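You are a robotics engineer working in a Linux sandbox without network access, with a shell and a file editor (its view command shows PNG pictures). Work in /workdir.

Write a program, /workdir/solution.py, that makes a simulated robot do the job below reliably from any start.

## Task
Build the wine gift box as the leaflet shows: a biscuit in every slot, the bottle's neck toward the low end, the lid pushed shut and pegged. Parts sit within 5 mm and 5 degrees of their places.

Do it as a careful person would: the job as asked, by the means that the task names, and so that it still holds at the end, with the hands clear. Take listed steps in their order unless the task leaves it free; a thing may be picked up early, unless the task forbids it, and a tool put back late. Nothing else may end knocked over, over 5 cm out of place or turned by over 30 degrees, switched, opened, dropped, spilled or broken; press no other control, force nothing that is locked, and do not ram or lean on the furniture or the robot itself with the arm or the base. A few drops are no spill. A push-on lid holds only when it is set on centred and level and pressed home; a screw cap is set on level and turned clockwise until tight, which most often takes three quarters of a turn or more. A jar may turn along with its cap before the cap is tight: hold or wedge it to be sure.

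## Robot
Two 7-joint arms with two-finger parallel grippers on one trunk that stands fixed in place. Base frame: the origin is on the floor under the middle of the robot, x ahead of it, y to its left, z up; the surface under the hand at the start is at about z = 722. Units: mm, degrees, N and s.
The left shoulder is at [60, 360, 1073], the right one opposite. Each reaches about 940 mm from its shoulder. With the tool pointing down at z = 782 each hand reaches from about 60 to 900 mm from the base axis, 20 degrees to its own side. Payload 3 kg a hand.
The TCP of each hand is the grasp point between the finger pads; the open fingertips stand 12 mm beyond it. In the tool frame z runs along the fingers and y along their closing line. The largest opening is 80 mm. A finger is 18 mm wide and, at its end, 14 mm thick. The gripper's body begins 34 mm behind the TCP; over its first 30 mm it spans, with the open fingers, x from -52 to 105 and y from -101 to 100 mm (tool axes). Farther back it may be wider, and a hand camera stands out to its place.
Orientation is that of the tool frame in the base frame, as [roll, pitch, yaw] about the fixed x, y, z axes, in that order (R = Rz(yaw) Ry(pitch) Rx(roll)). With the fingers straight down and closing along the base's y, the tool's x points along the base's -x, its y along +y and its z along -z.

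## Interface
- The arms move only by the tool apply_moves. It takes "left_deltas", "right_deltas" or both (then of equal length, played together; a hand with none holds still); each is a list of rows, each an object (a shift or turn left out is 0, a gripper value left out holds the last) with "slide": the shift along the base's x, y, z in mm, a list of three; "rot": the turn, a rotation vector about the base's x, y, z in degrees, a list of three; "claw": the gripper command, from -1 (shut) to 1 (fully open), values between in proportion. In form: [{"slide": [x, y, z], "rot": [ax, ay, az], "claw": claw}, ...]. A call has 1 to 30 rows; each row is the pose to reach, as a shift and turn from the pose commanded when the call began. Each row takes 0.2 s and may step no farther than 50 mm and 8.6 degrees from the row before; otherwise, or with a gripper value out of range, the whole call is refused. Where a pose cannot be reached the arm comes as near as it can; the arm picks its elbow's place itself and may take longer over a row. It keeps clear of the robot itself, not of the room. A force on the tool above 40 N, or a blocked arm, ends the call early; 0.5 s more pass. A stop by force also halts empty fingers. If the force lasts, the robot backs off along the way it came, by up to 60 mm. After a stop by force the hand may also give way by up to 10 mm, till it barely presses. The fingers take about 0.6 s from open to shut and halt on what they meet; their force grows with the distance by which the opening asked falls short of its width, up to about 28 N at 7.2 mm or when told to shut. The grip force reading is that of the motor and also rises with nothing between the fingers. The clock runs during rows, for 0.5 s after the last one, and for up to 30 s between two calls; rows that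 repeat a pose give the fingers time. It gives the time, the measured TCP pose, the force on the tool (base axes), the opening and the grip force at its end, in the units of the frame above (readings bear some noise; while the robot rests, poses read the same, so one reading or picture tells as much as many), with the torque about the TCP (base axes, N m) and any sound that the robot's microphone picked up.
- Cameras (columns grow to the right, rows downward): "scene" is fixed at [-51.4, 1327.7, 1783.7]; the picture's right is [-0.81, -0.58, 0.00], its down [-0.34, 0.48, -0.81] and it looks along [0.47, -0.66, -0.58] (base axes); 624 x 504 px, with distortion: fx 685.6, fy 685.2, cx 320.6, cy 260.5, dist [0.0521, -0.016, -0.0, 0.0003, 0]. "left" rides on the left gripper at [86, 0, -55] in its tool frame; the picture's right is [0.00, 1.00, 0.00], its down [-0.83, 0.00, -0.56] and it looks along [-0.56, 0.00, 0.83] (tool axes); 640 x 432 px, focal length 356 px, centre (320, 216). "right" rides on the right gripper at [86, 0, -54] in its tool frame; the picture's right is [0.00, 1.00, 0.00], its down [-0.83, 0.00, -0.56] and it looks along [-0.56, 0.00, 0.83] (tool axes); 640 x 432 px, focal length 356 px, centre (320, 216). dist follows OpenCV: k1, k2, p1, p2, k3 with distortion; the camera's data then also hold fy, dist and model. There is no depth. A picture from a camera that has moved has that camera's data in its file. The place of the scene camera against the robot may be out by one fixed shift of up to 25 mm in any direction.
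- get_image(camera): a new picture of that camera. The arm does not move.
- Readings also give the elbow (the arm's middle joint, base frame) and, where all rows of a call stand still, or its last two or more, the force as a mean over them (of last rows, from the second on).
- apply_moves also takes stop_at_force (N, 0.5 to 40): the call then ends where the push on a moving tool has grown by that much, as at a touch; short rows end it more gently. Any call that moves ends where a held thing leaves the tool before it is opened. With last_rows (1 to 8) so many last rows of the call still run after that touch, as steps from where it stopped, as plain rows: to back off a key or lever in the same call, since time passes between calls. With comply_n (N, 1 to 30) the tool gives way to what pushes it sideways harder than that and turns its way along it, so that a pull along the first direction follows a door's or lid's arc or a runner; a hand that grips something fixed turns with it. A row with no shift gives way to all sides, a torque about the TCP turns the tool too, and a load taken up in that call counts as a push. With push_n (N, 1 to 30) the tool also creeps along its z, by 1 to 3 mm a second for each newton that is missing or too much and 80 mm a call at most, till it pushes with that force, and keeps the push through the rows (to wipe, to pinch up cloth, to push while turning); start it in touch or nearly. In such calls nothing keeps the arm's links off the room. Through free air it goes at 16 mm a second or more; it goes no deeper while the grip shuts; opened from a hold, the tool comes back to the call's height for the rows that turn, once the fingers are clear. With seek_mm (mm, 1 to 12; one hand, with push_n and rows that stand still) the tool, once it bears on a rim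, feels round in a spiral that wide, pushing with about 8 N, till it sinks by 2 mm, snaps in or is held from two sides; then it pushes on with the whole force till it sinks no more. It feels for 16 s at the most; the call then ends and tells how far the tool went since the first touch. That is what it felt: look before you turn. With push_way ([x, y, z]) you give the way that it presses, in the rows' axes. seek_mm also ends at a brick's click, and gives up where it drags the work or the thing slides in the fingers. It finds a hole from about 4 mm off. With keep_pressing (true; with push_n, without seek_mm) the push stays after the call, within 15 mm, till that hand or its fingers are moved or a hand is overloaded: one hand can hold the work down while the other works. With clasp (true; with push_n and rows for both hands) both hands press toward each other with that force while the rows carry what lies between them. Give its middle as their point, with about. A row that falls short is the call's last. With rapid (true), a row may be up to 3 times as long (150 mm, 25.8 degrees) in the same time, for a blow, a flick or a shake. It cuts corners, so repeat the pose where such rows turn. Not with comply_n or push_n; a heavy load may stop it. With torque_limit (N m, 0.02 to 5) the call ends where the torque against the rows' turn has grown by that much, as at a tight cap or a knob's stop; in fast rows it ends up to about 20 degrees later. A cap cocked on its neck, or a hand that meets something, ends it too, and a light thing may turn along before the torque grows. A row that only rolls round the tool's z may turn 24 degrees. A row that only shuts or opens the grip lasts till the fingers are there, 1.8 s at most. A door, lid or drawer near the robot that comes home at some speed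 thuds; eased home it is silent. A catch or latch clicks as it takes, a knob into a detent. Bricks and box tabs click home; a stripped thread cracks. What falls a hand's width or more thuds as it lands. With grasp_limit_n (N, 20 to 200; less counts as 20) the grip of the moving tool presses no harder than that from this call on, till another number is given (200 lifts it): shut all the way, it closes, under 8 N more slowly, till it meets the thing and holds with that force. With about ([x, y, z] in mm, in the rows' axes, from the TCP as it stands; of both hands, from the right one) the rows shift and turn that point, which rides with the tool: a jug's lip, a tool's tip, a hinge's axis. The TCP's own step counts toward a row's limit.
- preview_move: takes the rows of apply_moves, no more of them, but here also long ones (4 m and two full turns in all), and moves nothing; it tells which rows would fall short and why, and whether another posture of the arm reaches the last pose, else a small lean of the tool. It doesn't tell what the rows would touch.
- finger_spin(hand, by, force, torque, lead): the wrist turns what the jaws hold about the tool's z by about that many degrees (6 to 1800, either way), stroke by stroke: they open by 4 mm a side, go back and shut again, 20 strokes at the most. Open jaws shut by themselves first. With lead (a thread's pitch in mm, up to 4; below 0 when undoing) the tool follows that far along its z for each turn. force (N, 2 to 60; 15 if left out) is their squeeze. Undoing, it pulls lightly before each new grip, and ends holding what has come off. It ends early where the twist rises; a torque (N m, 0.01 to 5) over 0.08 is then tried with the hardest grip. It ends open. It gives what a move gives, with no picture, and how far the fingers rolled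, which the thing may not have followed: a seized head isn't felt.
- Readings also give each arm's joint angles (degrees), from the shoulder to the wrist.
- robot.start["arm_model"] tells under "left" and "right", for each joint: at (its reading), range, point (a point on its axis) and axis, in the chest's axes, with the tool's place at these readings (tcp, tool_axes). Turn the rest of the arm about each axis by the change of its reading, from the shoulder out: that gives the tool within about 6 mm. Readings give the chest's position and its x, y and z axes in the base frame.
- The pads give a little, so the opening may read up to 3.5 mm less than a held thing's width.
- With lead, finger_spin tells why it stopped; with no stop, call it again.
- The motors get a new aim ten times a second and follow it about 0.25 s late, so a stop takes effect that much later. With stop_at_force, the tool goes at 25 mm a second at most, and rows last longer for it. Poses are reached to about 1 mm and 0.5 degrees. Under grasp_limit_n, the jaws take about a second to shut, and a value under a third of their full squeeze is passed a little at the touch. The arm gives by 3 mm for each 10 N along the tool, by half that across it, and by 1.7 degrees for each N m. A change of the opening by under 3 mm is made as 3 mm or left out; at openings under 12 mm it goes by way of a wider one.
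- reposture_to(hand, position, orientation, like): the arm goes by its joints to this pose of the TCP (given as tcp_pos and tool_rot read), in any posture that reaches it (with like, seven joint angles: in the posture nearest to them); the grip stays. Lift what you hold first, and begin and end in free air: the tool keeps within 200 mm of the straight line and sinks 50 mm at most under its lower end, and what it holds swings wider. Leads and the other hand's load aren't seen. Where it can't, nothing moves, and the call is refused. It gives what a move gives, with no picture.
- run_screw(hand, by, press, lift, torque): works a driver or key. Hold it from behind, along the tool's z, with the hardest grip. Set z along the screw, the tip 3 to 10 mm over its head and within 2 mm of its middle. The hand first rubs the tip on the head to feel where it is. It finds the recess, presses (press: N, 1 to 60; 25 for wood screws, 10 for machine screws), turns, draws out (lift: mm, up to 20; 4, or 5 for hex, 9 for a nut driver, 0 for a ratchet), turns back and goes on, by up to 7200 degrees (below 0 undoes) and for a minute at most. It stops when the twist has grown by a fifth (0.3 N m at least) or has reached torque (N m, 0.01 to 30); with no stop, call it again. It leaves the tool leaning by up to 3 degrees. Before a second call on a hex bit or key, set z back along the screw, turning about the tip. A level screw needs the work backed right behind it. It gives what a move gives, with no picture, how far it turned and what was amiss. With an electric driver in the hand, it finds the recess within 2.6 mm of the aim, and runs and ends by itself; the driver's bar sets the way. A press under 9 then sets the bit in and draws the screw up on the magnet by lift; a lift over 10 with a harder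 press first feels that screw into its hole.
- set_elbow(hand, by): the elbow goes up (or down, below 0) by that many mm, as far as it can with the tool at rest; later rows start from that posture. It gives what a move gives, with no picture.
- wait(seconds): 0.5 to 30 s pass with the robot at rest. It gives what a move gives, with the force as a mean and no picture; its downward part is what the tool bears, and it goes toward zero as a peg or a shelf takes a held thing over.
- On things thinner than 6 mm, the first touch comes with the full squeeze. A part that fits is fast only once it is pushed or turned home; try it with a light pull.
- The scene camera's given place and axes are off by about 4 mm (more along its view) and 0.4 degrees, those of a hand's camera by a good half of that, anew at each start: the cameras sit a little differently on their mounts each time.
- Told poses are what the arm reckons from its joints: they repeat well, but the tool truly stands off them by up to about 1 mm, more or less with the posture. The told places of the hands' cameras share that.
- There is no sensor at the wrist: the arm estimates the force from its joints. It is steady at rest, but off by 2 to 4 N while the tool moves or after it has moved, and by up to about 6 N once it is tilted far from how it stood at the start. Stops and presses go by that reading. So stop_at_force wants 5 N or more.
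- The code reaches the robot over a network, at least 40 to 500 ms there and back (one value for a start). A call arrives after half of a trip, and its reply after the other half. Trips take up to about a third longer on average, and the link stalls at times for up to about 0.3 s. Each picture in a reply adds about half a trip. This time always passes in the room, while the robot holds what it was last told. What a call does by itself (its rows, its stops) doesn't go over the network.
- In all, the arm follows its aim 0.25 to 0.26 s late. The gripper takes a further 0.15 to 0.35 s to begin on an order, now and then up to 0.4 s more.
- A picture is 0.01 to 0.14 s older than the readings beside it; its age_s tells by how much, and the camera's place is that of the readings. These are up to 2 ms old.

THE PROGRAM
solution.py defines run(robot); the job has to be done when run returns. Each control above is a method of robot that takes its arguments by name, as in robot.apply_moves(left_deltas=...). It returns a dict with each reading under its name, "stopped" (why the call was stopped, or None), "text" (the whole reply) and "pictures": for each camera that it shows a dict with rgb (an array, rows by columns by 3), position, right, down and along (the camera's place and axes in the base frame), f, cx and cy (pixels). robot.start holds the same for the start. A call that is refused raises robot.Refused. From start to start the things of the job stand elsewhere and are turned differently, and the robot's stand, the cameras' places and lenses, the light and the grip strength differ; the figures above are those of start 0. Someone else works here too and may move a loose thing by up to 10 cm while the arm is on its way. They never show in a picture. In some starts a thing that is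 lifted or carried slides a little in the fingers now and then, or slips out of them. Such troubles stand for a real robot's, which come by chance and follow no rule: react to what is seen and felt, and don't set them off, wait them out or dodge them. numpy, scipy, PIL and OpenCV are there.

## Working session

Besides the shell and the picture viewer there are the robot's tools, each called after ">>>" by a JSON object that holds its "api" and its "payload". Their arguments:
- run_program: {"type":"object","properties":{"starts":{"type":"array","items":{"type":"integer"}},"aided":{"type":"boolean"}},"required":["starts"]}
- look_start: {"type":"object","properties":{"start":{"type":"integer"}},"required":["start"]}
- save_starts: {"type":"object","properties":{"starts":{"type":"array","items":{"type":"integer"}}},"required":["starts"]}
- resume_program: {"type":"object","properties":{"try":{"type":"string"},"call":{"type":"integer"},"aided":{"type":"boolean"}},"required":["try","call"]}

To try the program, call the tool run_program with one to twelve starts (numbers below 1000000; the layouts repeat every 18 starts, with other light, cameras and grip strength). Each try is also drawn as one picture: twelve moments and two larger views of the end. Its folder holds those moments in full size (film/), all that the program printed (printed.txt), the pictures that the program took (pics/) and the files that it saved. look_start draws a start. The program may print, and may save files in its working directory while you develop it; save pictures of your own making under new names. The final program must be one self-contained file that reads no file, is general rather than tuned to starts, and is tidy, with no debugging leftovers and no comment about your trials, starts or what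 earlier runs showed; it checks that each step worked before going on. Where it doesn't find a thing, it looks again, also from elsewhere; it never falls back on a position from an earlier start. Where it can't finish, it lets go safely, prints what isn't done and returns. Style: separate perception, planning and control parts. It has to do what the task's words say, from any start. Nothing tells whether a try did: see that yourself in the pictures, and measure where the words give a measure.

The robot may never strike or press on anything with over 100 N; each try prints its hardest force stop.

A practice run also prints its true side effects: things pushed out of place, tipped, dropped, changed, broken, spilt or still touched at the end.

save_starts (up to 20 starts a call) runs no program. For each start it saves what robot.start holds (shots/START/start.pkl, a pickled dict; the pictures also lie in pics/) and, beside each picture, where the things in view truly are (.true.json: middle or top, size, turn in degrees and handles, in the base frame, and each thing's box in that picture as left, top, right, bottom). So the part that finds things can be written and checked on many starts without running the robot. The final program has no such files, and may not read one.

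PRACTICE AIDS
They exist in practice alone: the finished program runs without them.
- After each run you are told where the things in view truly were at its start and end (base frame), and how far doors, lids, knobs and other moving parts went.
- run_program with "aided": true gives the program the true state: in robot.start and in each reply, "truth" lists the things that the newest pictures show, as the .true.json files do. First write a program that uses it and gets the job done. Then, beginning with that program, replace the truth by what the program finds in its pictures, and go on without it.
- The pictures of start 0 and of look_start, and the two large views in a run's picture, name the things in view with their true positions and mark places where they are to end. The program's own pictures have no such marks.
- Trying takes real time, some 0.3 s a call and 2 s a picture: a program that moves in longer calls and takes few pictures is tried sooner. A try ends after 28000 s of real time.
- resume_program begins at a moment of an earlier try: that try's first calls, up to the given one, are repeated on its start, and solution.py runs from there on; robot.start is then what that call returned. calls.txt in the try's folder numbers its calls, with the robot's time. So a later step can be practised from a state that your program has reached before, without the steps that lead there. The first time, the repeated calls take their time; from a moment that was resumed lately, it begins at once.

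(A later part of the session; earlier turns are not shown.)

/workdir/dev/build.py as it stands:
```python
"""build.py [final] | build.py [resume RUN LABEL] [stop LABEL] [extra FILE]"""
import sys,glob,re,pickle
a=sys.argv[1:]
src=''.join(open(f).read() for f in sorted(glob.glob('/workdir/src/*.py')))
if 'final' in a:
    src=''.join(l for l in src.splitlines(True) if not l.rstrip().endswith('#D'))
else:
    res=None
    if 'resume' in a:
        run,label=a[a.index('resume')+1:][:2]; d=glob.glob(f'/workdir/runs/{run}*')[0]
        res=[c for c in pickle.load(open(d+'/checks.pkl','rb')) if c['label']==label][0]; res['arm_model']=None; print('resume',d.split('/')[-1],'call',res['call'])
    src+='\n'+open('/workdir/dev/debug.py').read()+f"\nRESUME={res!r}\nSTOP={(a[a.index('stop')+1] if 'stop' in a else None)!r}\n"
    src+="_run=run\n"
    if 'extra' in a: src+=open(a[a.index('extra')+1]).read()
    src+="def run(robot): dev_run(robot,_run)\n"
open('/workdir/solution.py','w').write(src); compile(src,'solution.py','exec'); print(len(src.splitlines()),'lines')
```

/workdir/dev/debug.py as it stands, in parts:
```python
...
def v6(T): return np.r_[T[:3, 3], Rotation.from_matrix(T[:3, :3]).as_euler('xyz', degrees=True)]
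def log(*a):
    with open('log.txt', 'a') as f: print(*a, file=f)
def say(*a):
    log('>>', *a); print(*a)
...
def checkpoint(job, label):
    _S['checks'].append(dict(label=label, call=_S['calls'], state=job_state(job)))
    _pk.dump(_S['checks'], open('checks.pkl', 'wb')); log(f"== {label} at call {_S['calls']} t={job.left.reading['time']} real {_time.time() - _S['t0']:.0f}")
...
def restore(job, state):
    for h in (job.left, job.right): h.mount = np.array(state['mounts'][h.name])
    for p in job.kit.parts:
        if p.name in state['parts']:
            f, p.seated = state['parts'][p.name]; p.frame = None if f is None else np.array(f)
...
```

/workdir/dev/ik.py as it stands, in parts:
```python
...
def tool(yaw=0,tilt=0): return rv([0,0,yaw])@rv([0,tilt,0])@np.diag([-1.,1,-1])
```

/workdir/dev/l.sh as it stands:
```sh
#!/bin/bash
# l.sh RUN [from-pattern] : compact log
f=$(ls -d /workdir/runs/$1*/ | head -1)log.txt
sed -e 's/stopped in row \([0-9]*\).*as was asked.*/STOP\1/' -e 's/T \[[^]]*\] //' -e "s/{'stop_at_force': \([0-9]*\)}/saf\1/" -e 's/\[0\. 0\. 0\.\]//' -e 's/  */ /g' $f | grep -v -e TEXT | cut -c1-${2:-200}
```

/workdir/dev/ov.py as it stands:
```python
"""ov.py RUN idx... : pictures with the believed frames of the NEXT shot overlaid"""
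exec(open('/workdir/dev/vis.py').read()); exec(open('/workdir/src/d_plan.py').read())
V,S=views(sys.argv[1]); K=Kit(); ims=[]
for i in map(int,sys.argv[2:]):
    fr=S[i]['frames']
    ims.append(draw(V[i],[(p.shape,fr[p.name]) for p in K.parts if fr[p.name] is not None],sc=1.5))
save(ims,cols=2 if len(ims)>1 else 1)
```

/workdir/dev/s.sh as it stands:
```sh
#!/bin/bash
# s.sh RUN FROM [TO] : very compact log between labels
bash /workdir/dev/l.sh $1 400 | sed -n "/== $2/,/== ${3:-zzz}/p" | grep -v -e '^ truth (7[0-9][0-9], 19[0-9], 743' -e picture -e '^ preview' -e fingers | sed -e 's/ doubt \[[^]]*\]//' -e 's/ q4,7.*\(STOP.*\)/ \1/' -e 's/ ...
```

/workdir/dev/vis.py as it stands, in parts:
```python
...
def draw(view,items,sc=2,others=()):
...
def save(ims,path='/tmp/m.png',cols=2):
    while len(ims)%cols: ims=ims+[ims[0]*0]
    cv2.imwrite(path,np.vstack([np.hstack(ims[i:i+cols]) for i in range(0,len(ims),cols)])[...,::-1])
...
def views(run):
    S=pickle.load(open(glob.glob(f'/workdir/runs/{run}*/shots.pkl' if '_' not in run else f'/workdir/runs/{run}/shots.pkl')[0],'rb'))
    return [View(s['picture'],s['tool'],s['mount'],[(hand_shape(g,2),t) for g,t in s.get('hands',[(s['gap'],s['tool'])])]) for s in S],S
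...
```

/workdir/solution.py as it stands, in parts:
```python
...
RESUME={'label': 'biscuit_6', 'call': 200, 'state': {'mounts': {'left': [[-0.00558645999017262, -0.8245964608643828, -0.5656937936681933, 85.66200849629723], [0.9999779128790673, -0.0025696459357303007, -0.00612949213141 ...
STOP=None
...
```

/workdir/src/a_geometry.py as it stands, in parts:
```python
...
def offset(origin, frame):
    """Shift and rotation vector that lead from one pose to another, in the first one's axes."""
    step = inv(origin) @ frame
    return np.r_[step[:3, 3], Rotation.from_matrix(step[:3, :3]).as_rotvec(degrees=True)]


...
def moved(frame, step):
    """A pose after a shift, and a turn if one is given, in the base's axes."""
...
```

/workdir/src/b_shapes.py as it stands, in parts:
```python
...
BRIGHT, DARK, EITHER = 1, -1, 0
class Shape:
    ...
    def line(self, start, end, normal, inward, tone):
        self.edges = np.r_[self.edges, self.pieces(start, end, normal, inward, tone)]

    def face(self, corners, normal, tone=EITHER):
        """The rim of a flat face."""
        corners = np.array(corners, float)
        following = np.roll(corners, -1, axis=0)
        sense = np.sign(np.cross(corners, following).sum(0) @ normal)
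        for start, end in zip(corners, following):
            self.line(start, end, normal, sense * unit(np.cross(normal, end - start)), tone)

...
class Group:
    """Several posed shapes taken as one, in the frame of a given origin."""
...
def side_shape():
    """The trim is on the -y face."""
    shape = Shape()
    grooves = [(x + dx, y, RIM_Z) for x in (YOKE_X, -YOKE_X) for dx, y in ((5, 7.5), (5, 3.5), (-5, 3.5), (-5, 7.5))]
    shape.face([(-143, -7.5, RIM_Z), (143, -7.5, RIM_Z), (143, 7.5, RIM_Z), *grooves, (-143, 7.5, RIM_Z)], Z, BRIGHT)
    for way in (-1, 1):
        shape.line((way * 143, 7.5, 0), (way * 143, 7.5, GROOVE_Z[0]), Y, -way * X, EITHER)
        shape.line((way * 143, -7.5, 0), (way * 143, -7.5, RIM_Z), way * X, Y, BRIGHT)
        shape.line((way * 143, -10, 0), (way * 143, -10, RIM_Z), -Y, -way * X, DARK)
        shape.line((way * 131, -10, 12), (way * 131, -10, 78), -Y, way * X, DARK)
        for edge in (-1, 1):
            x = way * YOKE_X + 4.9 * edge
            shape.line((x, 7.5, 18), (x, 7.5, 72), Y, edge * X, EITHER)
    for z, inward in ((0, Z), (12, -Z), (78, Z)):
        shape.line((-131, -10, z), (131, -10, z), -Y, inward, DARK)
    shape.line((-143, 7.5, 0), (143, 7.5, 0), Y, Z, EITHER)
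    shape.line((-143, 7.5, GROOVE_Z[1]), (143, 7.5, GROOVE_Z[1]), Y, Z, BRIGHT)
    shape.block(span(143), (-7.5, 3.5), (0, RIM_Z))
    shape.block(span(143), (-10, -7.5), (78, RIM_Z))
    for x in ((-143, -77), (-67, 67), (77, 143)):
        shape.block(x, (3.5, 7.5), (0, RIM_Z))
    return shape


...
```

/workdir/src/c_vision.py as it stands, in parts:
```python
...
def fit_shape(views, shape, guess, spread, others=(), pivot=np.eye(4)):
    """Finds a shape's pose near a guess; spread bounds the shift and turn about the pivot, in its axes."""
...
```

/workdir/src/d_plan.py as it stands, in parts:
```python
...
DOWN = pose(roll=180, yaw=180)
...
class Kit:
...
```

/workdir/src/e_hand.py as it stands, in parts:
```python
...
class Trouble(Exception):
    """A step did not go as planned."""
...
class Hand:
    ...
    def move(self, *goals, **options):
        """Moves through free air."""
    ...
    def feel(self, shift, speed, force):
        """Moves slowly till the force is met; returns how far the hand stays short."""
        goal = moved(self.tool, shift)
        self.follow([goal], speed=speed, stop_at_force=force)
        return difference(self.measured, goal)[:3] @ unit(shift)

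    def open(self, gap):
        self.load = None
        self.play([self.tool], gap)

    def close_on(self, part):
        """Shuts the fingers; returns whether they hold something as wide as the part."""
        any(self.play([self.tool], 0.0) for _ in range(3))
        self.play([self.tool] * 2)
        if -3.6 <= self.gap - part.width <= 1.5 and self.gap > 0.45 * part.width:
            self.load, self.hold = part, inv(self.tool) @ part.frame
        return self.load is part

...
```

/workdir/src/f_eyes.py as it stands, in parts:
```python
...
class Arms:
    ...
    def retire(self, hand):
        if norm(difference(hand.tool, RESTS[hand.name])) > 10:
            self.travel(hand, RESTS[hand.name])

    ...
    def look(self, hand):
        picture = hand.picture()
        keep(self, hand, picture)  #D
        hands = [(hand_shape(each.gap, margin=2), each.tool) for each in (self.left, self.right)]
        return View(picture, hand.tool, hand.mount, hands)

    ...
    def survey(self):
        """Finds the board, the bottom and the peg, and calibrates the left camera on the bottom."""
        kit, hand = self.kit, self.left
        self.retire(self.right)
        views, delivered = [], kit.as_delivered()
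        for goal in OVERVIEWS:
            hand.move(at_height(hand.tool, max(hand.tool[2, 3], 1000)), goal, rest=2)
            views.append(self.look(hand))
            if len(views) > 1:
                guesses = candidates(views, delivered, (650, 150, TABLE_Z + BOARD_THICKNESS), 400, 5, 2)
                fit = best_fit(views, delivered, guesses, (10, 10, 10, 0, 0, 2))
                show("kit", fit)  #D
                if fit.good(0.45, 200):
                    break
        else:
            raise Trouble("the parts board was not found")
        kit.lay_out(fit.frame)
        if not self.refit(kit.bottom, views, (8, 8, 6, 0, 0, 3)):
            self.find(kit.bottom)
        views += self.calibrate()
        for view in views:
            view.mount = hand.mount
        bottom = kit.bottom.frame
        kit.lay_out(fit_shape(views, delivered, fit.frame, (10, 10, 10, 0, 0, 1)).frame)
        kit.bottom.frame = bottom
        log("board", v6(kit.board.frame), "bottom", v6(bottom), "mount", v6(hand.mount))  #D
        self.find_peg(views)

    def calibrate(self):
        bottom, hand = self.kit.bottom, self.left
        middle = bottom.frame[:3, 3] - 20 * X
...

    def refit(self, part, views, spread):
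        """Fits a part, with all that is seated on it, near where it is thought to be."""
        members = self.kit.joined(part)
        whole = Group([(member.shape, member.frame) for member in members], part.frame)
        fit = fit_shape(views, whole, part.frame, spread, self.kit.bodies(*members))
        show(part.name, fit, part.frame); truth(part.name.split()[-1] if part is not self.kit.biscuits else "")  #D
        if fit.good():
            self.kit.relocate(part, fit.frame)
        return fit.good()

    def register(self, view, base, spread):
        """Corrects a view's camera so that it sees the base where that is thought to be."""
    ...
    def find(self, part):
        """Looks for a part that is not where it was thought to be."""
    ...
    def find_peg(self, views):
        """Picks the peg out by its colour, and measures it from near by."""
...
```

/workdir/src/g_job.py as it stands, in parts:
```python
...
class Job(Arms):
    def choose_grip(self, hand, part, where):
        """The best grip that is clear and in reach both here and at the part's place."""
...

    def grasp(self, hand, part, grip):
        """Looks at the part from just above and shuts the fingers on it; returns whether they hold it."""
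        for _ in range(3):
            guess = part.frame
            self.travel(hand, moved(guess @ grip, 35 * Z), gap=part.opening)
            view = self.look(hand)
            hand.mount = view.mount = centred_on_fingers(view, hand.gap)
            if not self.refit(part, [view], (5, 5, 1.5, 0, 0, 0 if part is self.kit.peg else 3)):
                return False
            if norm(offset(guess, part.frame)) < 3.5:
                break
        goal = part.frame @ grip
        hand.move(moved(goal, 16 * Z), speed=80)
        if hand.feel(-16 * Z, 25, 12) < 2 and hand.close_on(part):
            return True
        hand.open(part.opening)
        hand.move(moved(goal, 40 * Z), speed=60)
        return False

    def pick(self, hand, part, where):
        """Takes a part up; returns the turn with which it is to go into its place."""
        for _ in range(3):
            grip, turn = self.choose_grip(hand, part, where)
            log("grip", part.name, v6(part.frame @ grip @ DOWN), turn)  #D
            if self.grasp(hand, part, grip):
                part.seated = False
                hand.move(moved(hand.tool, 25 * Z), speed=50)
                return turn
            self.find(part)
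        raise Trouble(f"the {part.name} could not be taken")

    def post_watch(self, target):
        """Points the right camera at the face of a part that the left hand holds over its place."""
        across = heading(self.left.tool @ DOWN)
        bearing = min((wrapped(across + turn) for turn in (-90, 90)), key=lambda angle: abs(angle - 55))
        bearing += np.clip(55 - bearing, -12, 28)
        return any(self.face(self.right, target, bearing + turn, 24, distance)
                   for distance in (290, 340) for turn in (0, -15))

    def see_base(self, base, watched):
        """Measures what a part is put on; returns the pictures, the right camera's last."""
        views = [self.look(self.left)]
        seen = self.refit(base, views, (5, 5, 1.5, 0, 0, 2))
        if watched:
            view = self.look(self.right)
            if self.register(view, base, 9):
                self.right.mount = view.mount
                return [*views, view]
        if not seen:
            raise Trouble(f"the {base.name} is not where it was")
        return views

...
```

View /tmp/m.png

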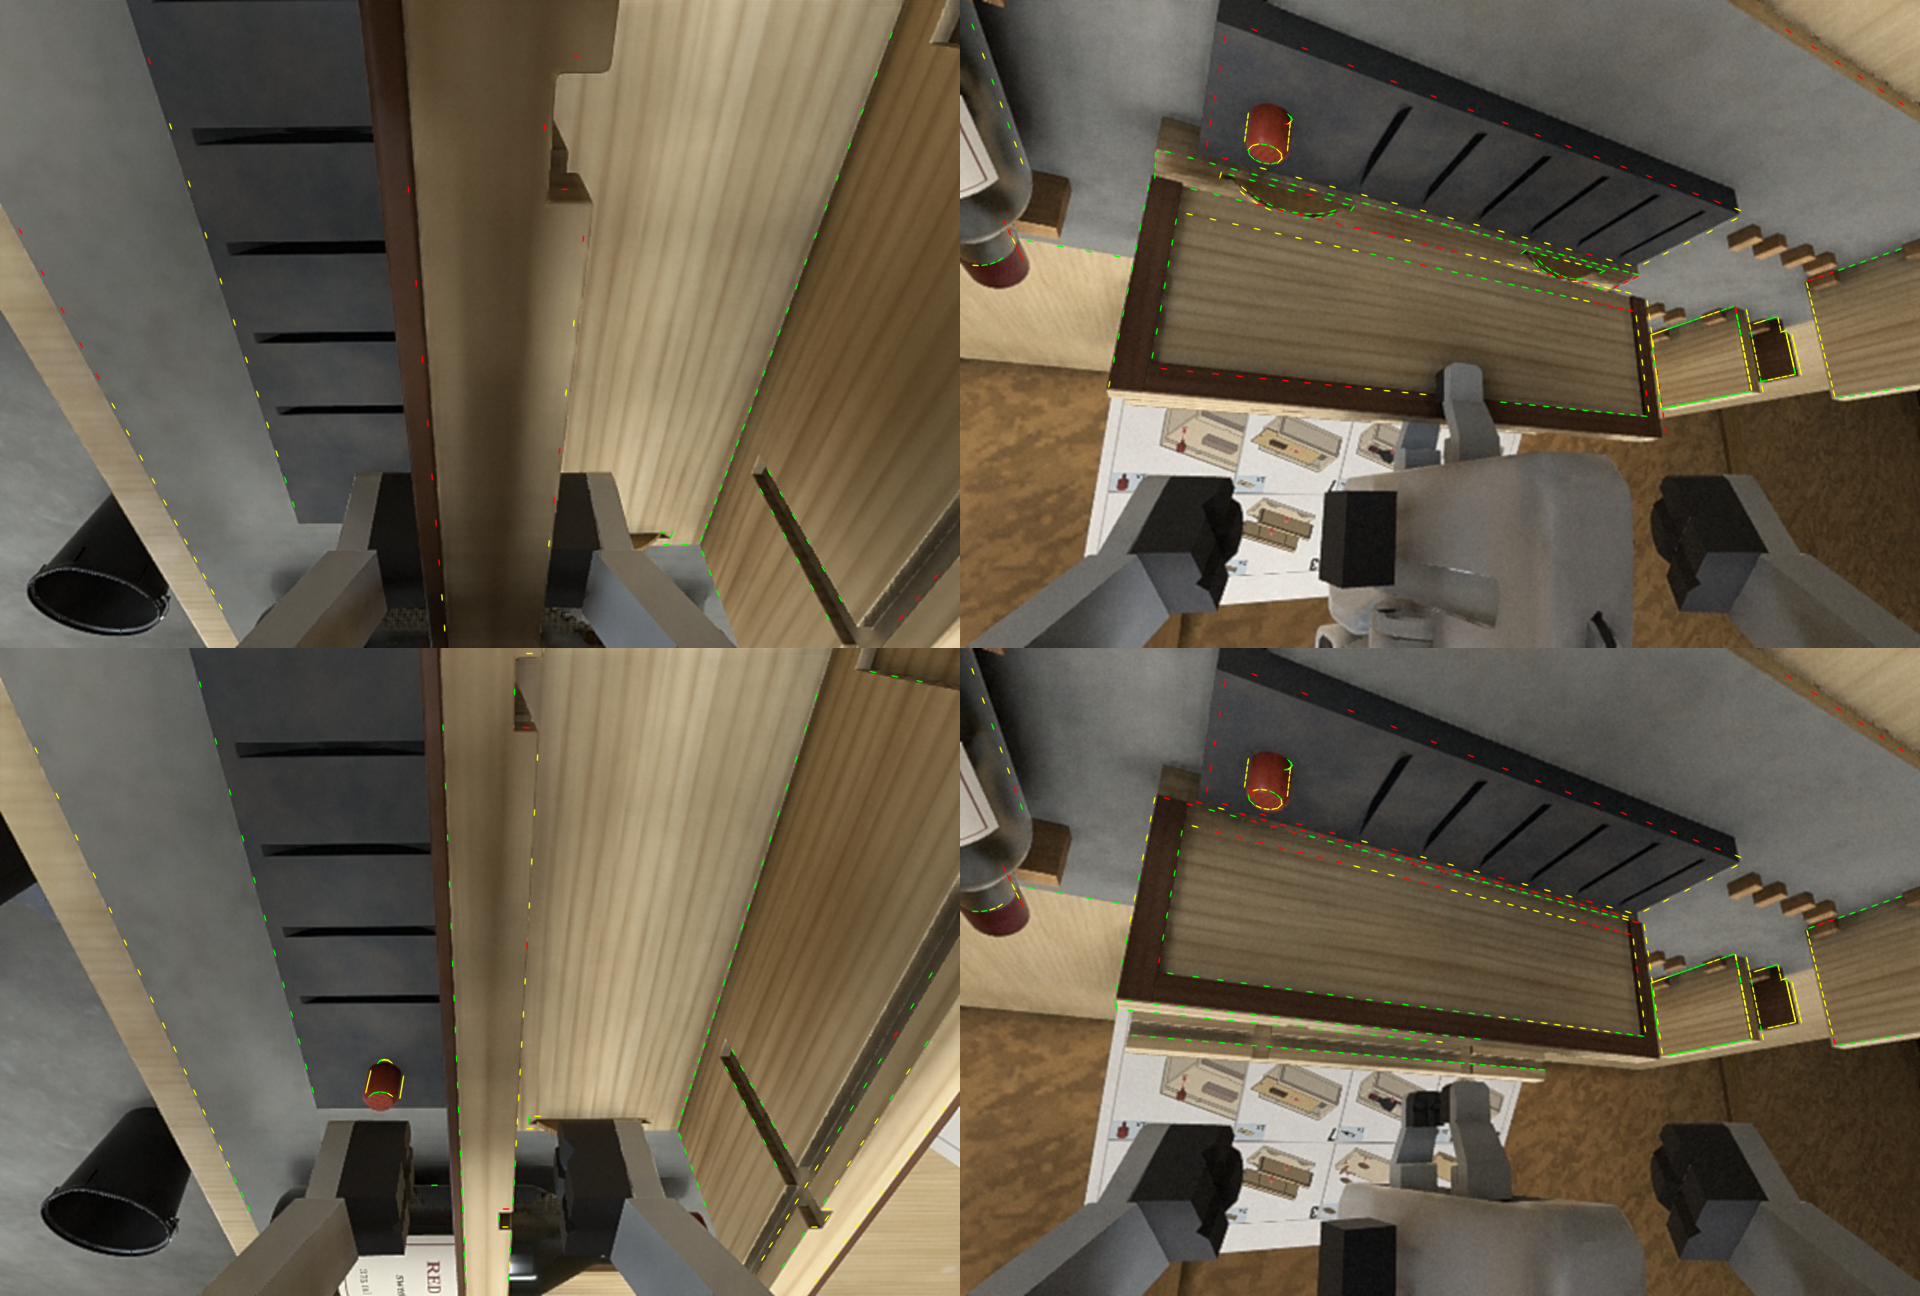

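```bash
cd /workdir && python3 - <<'E'
def sub(f,a,b,n=1):
    s=open(f).read(); assert s.count(a)>=1,(f,a); open(f,'w').write(s.replace(a,b,n))
b='src/b_shapes.py'
sub(b,'''shape.line((way * 131, -10, 12), (way * 131, -10, 78), -Y, way * X, DARK)''','''shape.line((way * 131, -10, 0), (way * 131, -10, 78), -Y, way * X, DARK)''')
sub(b,'''    for z, inward in ((0, Z), (12, -Z), (78, Z)):
        shape.line((-131, -10, z), (131, -10, z), -Y, inward, DARK)
''','''    shape.line((-131, -10, 78), (131, -10, 78), -Y, Z, DARK)
    shape.line((-125, -7.5, 0), (125, -7.5, 0), -Y, Z, EITHER)
''')
f='src/f_eyes.py'
sub(f,'''        self.find_peg(views)

''','''        self.find_peg(views)
        self.calibrate_right()

''')
sub(f,'''    def refit(self''','''    def calibrate_right(self):
        """Finds the right camera's mount from a picture of the bottom."""
        hand, bottom = self.right, self.kit.bottom
        self.retire(self.left)
        for bearing, elevation in ((55, 45), (35, 55), (75, 45)):
            if self.face(hand, bottom.frame[:3, 3], bearing, elevation, 260):
                view = self.look(hand)
                if self.register(view, bottom, 10):
                    hand.mount = view.mount
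                    return self.retire(hand)
        raise Trouble("the right camera does not see the bottom")

    def refit(self''')
g='src/g_job.py'
sub(g,'''            if self.register(view, base, 9):
                self.right.mount = view.mount
''','''            if self.register(view, base, 3.5):
''')
sub(g,'np.clip(55 - bearing, -12, 28)','np.clip(55 - bearing, -12, 55)')
sub(g,'''        for _ in range(3):
            grip, turn = self.choose_grip(hand, part, where)
            log("grip", part.name, v6(part.frame @ grip @ DOWN), turn)  #D
            if self.grasp(hand, part, grip):
                part.seated = False
                hand.move(moved(hand.tool, 25 * Z), speed=50)
                return turn
            self.find(part)
''','''        for _ in range(5):
            grip, turn = self.choose_grip(hand, part, where)
            log("grip", part.name, v6(part.frame @ grip @ DOWN), turn)  #D
            if not self.line_up(hand, part, grip):
                self.find(part)
            elif self.grasp(hand, part, grip):
                return turn
''')
sub(g,'''    def grasp(self, hand, part, grip):
        """Looks at the part from just above and shuts the fingers on it; returns whether they hold it."""
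''','''    def line_up(self, hand, part, grip):
        """Measures a part from just above its grip; returns whether it is there."""
''')
sub(g,'''                break
        goal = part.frame @ grip
        hand.move(moved(goal, 16 * Z), speed=80)
        if hand.feel(-16 * Z, 25, 12) < 2 and hand.close_on(part):
            return True
        hand.open(part.opening)
''','''                break
        return True

    def grasp(self, hand, part, grip):
        """Shuts the fingers on a part and lifts it; returns whether they hold it."""
        resting = part.frame
        goal = resting @ grip
        hand.move(moved(goal, 16 * Z), speed=80)
        try:
            if hand.feel(-16 * Z, 25, 12) < 2 and hand.close_on(part):
                part.seated = False
                hand.move(moved(hand.tool, 25 * Z), speed=50)
                return True
        except Dropped as trouble:
            say(trouble)
        part.frame = resting
        hand.move(moved(goal, 40 * Z), speed=60) if hand.gap < part.width / 2 and hand.tool[2, 3] > goal[2, 3] + 10 else None
        hand.open(part.opening)
''')
E
cat > /tmp/x.py <<'E'
_r0=_run
def _run(robot):
    job = Job(robot); restore(job, RESUME["state"]); job.odd=True
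    job.kit.sides[1].frame = job.kit.sides[1].frame
    steps = job.steps(); steps = steps[[s[0].replace(" ", "_") for s in steps].index(RESUME["label"]) + 1:]
    job.calibrate_right()
    try:
        for label, step in steps:
            step(); checkpoint(job, label.replace(" ", "_"))
            if label.replace(" ", "_") == STOP: break
    except Trouble as trouble: say("trouble:", trouble)
E
python3 dev/build.py resume 013_start2 biscuit_6 extra /tmp/x.py
```

```text
resume 013_start2 call 200
1498 lines
```

>>> {"api": "resume_program", "payload": {"try": "013_start2", "call": 200, "aided": true}}

```text
start 2: the program ran to its end; ended at 513 s after 185 calls; force stops 0; side effects: gb tall end is still touched; picture: runs/016_start2/film.png
truly, at the start (base frame, mm): beech biscuit middle [675.0, 305.0, 749.0], turned 0.0 degrees; beech biscuit middle [675.0, 271.0, 749.0], turned 0.0 degrees; beech biscuit middle [675.0, 237.0, 749.0], turned 0.0 degrees; beech biscuit middle [675.0, 203.0, 749.0], turned 0.0 degrees; beech biscuit middle [675.0, 169.0, 749.0], turned 0.0 degrees; beech biscuit middle [675.0, 135.0, 749.0], turned 0.0 degrees; trimmed box side middle [725.0, 384.0, 779.0], turned 0.0 degrees; trimmed box side middle [725.0, 439.0, 779.0], turned 0.0 degrees; tall box end middle [650.0, 498.0, 779.0], turned 0.0 degrees; low box end middle [800.0, 498.0, 771.0], turned 0.0 degrees; walnut body yoke middle [650.0, 555.0, 754.0], turned 0.0 degrees; walnut neck yoke middle [800.0, 555.0, 761.0], turned 0.0 degrees; small wine bottle middle [725.0, -25.0, 769.0], turned 0.0 degrees; thin pine lid middle [725.0, -145.0, 759.0], turned 0.0 degrees; red lid peg middle [883.0, 151.0, 750.0], turned 0.0 degrees
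truly, at the end (base frame, mm): beech biscuit middle [776.0, 328.0, 751.0], turned 0.0 degrees; trimmed box side middle [721.0, 191.0, 797.0], turned -90.0 degrees; trimmed box side middle [832.0, 193.0, 797.0], turned 90.0 degrees; tall box end middle [776.0, 329.0, 816.0], turned 0.0 degrees; low box end middle [800.0, 498.0, 771.0], turned 0.0 degrees; walnut body yoke middle [650.0, 555.0, 754.0], turned 0.0 degrees; walnut neck yoke middle [800.0, 555.0, 761.0], turned 0.0 degrees; small wine bottle middle [725.0, -25.0, 769.0], turned 0.0 degrees; red lid peg middle [675.0, 90.0, 751.0], turned 179.0 degrees; slotted box bottom middle [776.0, 192.0, 743.0], turned -90.0 degrees; gift box parts board middle [725.0, 190.0, 743.0], turned -90.0 degrees; gift box leaflet middle [1052.0, 238.0, 855.0], turned -92.0 degrees
   caught tall end 11.5
   caught tall end 11.5
   caught tall end 11.5
   caught tall end 11.5
   caught tall end 11.5
   caught tall end 11.5
   caught tall end 11.5
   caught tall end 11.5
   caught tall end 11.5
   caught tall end 11.5
trouble: the tall end does not go in
real 312 calls 385 pictures 77
```

```bash
cd /workdir && bash dev/s.sh 016_start2 far_side near_side | grep -v truth | sed -n '12,60p' | grep -v -e 'r n' ; bash dev/s.sh 016_start2 near_side | grep -v -e 'truth (72' -e 'fit far' -e 'fit near' -e register | sed -n '24,62p'
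```

```text
#244 l n30 [39.26 -474.32 51.92] [0 0 -89.91] -> [722.6 193.1 877.4] [179.8 0.2 90.1] F [1.1 -1.2 -1.9] gap 17.9 34.1
#245 l n4 [0 0 -19.93] -> [723.2 193.4 857.8] [179.9 0.2 90.1] F [1.1 -1.1 -0.9] gap 17.9 33.9
 fit bottom [-0.59 -0.69 -0.24 0 0 0.17] 55/63
 fit register [2.36 -0.9 -0.33 -0.02 0.03 -0.19] 115/147
 held [3.11 0 -1.18 0 -0.17 0 ] [0.1 0 0.08 0 0.06 0 ] 85/116
 aside 0.16 0.23
 miss [-0.85 -2.67 -11.43 0.17 0 0 ]
#250 l n2 [-0.85 -2.67 0 ] [0.17 0 0 ] -> [721.8 191.1 857.5] [-179.9 -0.2 89.7] F [1.1 -1.3 -1.4] gap 17.9 34.7
#251 l n5 [0 0 -11.43] saf8 -> [722. 191.3 846.1] [-179.9 -0.2 89.7] F [-0.7 -1.2 1.1] gap 17.9 33.7
 fit bottom [0.08 -0.09 1.01 0 0 0.12] 45/47
 fit register [2.15 -1.19 -1.18 0 0.07 -0.25] 100/138
 held [-0.16 0 -1.2 0 0.23 0 ] [0.1 0 0.09 0 0.05 0 ] 95/128
 aside 0.11 0.2
 miss [-0.2 -0.03 -0.2 -0.23 0 0.12]
#254 l n2 [-0.2 -0.03 0 ] [-0.23 0 0.12] -> [722. 191. 846.3] [179.9 0.1 90 ] F [1.7 -2.2 -0.7] gap 17.9 34.0
#255 l n7 [0 0 -10.2] saf8 -> [722. 191. 836.1] [179.9 0.1 89.9] F [0.5 -1.2 -1.3] gap 17.9 34.0
 fit bottom [-1.04 -0.26 -0.23 0 0 -0.2 ] 39/41
 fit register [4.18 -5.58 0.58 0.29 -0.06 -0.27] 106/145
 held [-1.14 0 0.77 0 -0.25 0 ] [0.07 0 0.11 0 0.06 0 ] 64/143
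#258 l n5 [0 0 -7.45] saf8 -> [721.9 190.7 830.2] [179.8 0.2 89.9] F [0.9 -1.4 1.4] gap 17.9 34.4
 short 1.45
#259 l n1 [0 0 0.] -0.31 -> [721.9 190.6 829. ] [179.8 0.2 89.9] F [0.2 -1.5 2.1] gap 27.7 0.1
#260 l n8 [0 0 50.] -> [722.1 190.8 878.2] [179.8 0.2 89.9] F [1.4 -1.3 0 ] gap 27.7 0.1
 fit bottom [0.78 0.37 -0.73 0 0 0 ] 71/86
 fit register [3.43 -5.73 1.16 0.33 -0.04 -0.05] 103/158
 fit seated near side [2.22 -1.25 1.11 -0.59 0.06 0.03] 113/184
== near_side at call 263 t=373.5 real 92
 miss [0.27 0.35 -0.54 0 0.14 -0.02]
#281 l n2 [0.27 0.35 0 ] [0 0.14 -0.02] -> [776.3 329.3 930.5] [-180 0 179.9] F [-0.8 -3. 1.2] gap 14.6 33.7
#282 l n7 [0 0 -10.54] saf8 -> [775.7 328.9 920.3] [-180 0.1 179.9] F [-0.7 -2. 0.6] gap 14.6 34.5
 fit bottom [-0.21 -0.32 -0.55 0 0 -0.09] 100/133
 held [0.04 0 0.09 0 0.14 0 ] [0.09 0 0.13 0 0.11 0 ] 72/82
 truth (777, 328, 882, 0, 0) (800, 498, 771, 0, 0)
 aside -0.28 0.35
 fit bottom [0.31 0 -0.15 0 0 0 ] 104/133
 held [-0.05 0 0.08 0 0.02 0 ] [0.09 0 0.13 0 0.11 0 ] 74/82
 truth (777, 328, 882, 0, 0) (800, 498, 771, 0, 0)
 aside -0.29 0.35
 miss [0.09 0.48 -69.03 0 -0.16 -0.09]
#287 l n2 [0.09 0.48 0 ] [0 -0.16 -0.09] -> [776.1 330.2 920.1] [-180 0.1 179.9] F [-0.3 -2.4 0 ] gap 14.6 33.5
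#288 l n16 [0 0 -69.03] saf8 -> [776.2 329.9 851. ] [-180 0.1 179.9] F [0.3 -1.6 2.1] gap 14.6 34.0
 fit bottom [0.85 -0.35 0.57 0 0 -0.05] 59/84
 held [0.43 0 -0.3 0 -0.66 0 ] [0.22 0 0.19 0 0.29 0 ] 44/59
 truth (777, 329, 813, 0, 0) (800, 498, 771, 0, 0)
 aside 0.05 0.39
 miss [0.17 -0.91 0.27 0 0.66 -0.06]
#291 l n2 [0.17 -0.91 0.27] [0 0.66 -0.06] -> [775.8 328.4 850.7] [179.8 -0.6 179.9] F [1.5 -1.2 1.3] gap 14.6 34.1
#292 l n7 [0 0 -10.] saf8 -> [776.2 328.7 841. ] [179.8 -0.6 179.9] F [-0.5 -3.2 1.3] gap 14.6 34.2
 fit bottom [-0.47 -0.1 1.13 0 0 0.13] 54/70
 held [0.32 0 0.32 0 1.53 0 ] [0.15 0 0.2 0 0.25 0 ] 36/51
 truth (777, 328, 803, 0, 1) (800, 498, 771, 0, 0)
 aside -0.06 0.41
>> caught tall end 11.5
#295 l n6 [0 0 14.46] -> [776.1 328.5 855.9] [179.8 -0.6 179.9] F [-0.2 -1.2 -2.9] gap 14.6 33.6
 fit bottom [0.44 0.81 -1.2 0 0 0.12] 65/88
 held [-0.22 0 -0.61 0 -0.86 0 ] [0.14 0 0.17 0 0.21 0 ] 35/59
 truth (776, 328, 818, 0, 1) (800, 498, 771, 0, 0)
 aside 0.07 0.41
 miss [0.04 0.02 -4.81 0 -0.67 0.2 ]
#298 l n2 [0.04 0.02 0 ] [0 -0.67 0.2 ] -> [776. 328.6 855.7] [-180 0.1 179.9] F [0.6 -0.9 -2. ] gap 14.6 33.8
#299 l n1 [0 0 -4.81] saf8 -> [775.7 328.8 851.7] [-180 0.1 179.9] F [0.3 -1.7 1.5] gap 14.6 33.9
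 fit bottom [-0.07 0.63 -0.82 0 0 0.06] 60/77
 held [-0.32 0 1.05 0 -0.73 0 ] [0.22 0 0.19 0 0.29 0 ] 38/55
 truth (777, 328, 813, 0, 0) (800, 498, 771, 0, 0)
 aside -0.03 0.4
 miss [0.23 0.1 0.24 0 0.73 0.06]
```

```bash
cd /workdir && bash dev/l.sh 016_start2 | grep -n -e picture | sed -n '16,34p' | tr '\n' ' '; python3 dev/ov.py 016_start2 18 20 31 32
```

```text
95:#253 picture 15 right 103:#256 picture 16 left 106:#257 picture 17 right 114:#261 picture 18 left 117:#262 picture 19 right 125:#266 picture 20 left 136:#275 picture 21 left 139:#276 picture 22 right 151:#279 picture 23 left 154:#280 picture 24 right 166:#283 picture 25 left 169:#284 picture 26 right 178:#285 picture 27 left 181:#286 picture 28 right 193:#289 picture 29 left 196:#290 picture 30 right 208:#293 picture 31 left 211:#294 picture 32 right 222:#296 picture 33 left 
```

View /tmp/m.png

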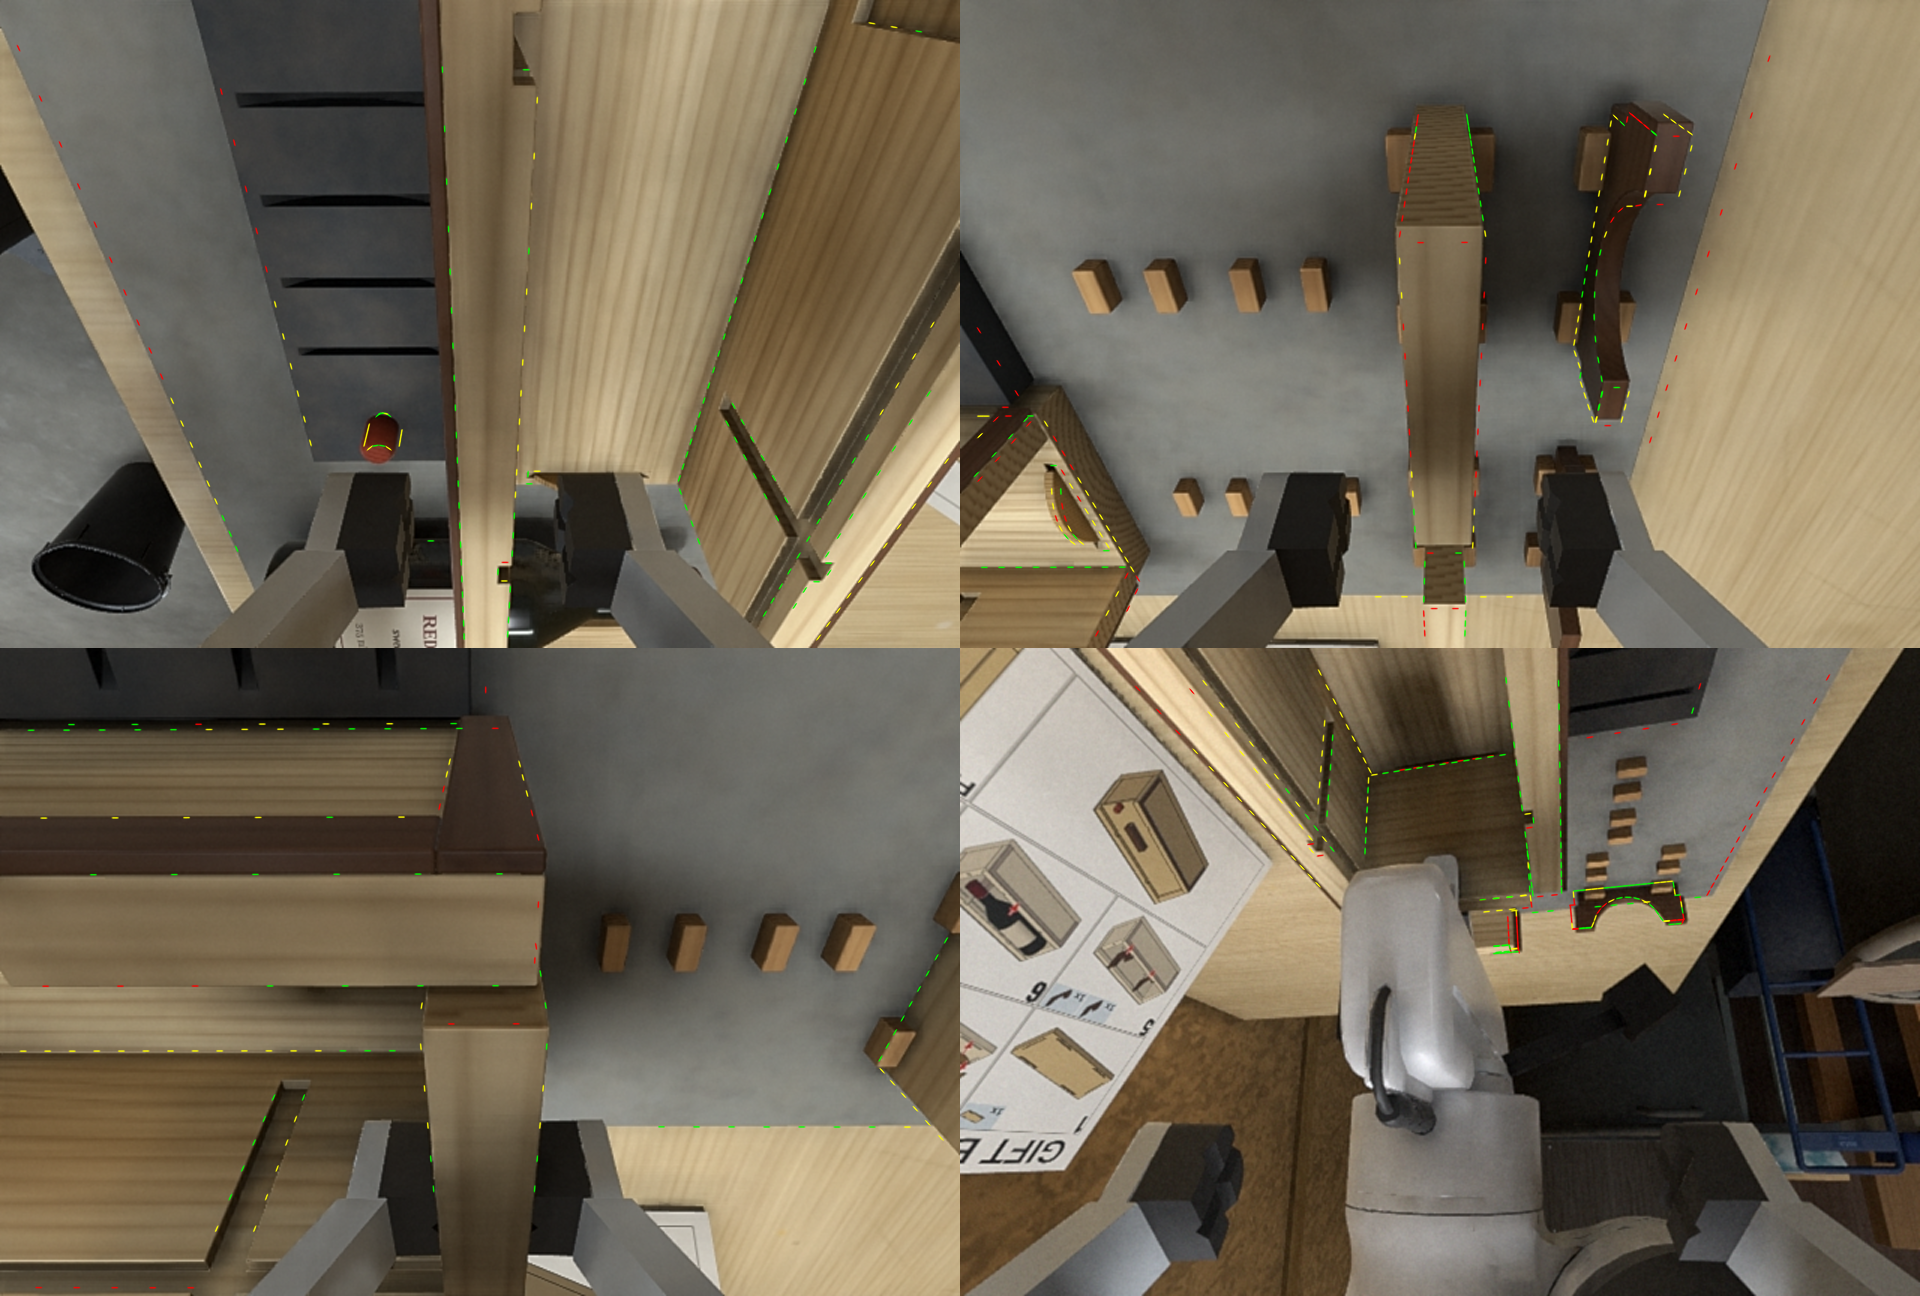

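```bash
cd /workdir && cat > /tmp/t.py <<'E'
exec(open('/workdir/dev/vis.py').read()); exec(open('/workdir/src/d_plan.py').read())
V,S=views('016_start2'); K=Kit(); ims=[]
for i in (15,17):
    fr=S[i]['frames']; v=V[i]
    mem=[p for p in K.parts if p.name in ('bottom','far side') or 'bisc' in p.name]
    G=Group([(p.shape,fr[p.name]) for p in mem],fr['bottom']); oth=[(p.shape,fr[p.name]) for p in K.parts if p not in mem]
    im0=draw(v,[(G,fr['bottom'])],sc=2,others=oth)
    for sp in (3.5,1.5):
        f=fit_shape([v],G,fr['bottom'],(sp,sp,sp,.6,.6,.6),oth); print(offset(fr['bottom'],f.frame),f.doubt,f.matched,f.visible)
        if sp==3.5: im=draw(v,[(G,f.frame)],sc=2,others=oth)
    ims+=[im0[:620,200:1100],im[:620,200:1100]]
save(ims)
E
python3 /tmp/t.py;  bash dev/l.sh 016_start2 | grep -e register | head -9
```

```text
[ 2.15 -1.19 -1.18 -0.    0.07 -0.25] [0.16 0.43 0.33 0.18 0.12 0.11] 99.87558246190827 138
[ 1.87 -0.84 -1.18  0.25  0.17 -0.16] [0.15 0.37 0.27 0.18 0.12 0.12] 106.77534746234903 141
[ 4.18 -5.58  0.58  0.29 -0.06 -0.27] [0.15 0.52 0.29 0.23 0.1  0.12] 105.85255066274306 145
[ 2.93 -0.74 -0.79  0.39  0.2   0.04] [0.15 0.45 0.24 0.19 0.09 0.12] 94.91290811652324 139
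 fit register [ 0.16 -2.43 0.17 -0.06 0.15 0.65] doubt [0.07 0.1 0.19 0.12 0.08 0.05] 183/202
 fit register [ 0.47 -1.24 -0.45 -0.05 0.28 -0.53] doubt [0.18 0.11 0.21 0.14 0.07 0.05] 132/176
 fit register [ 0.38 -0.68 -0.62 -0.05 0.27 -0.31] doubt [0.19 0.12 0.22 0.14 0.07 0.05] 129/168
 fit register [-0.47 -0.26 -0.21 -0.05 0.22 0.05] doubt [0.31 0.12 0.35 0.17 0.1 0.05] 102/127
 fit register [ 0.56 -0.95 0.33 -0.03 0.24 -0.16] doubt [0.32 0.13 0.36 0.18 0.1 0.06] 96/110
 fit register [ 2.36 -0.9 -0.33 -0.02 0.03 -0.19] doubt [0.16 0.39 0.3 0.17 0.1 0.1 ] 115/147
 fit register [ 2.15 -1.19 -1.18 -0. 0.07 -0.25] doubt [0.16 0.43 0.33 0.18 0.12 0.11] 100/138
 fit register [ 4.18 -5.58 0.58 0.29 -0.06 -0.27] doubt [0.15 0.52 0.29 0.23 0.1 0.12] 106/145
 fit register [ 3.43 -5.73 1.16 0.33 -0.04 -0.05] doubt [0.15 0.5 0.26 0.24 0.08 0.13] 103/158
```

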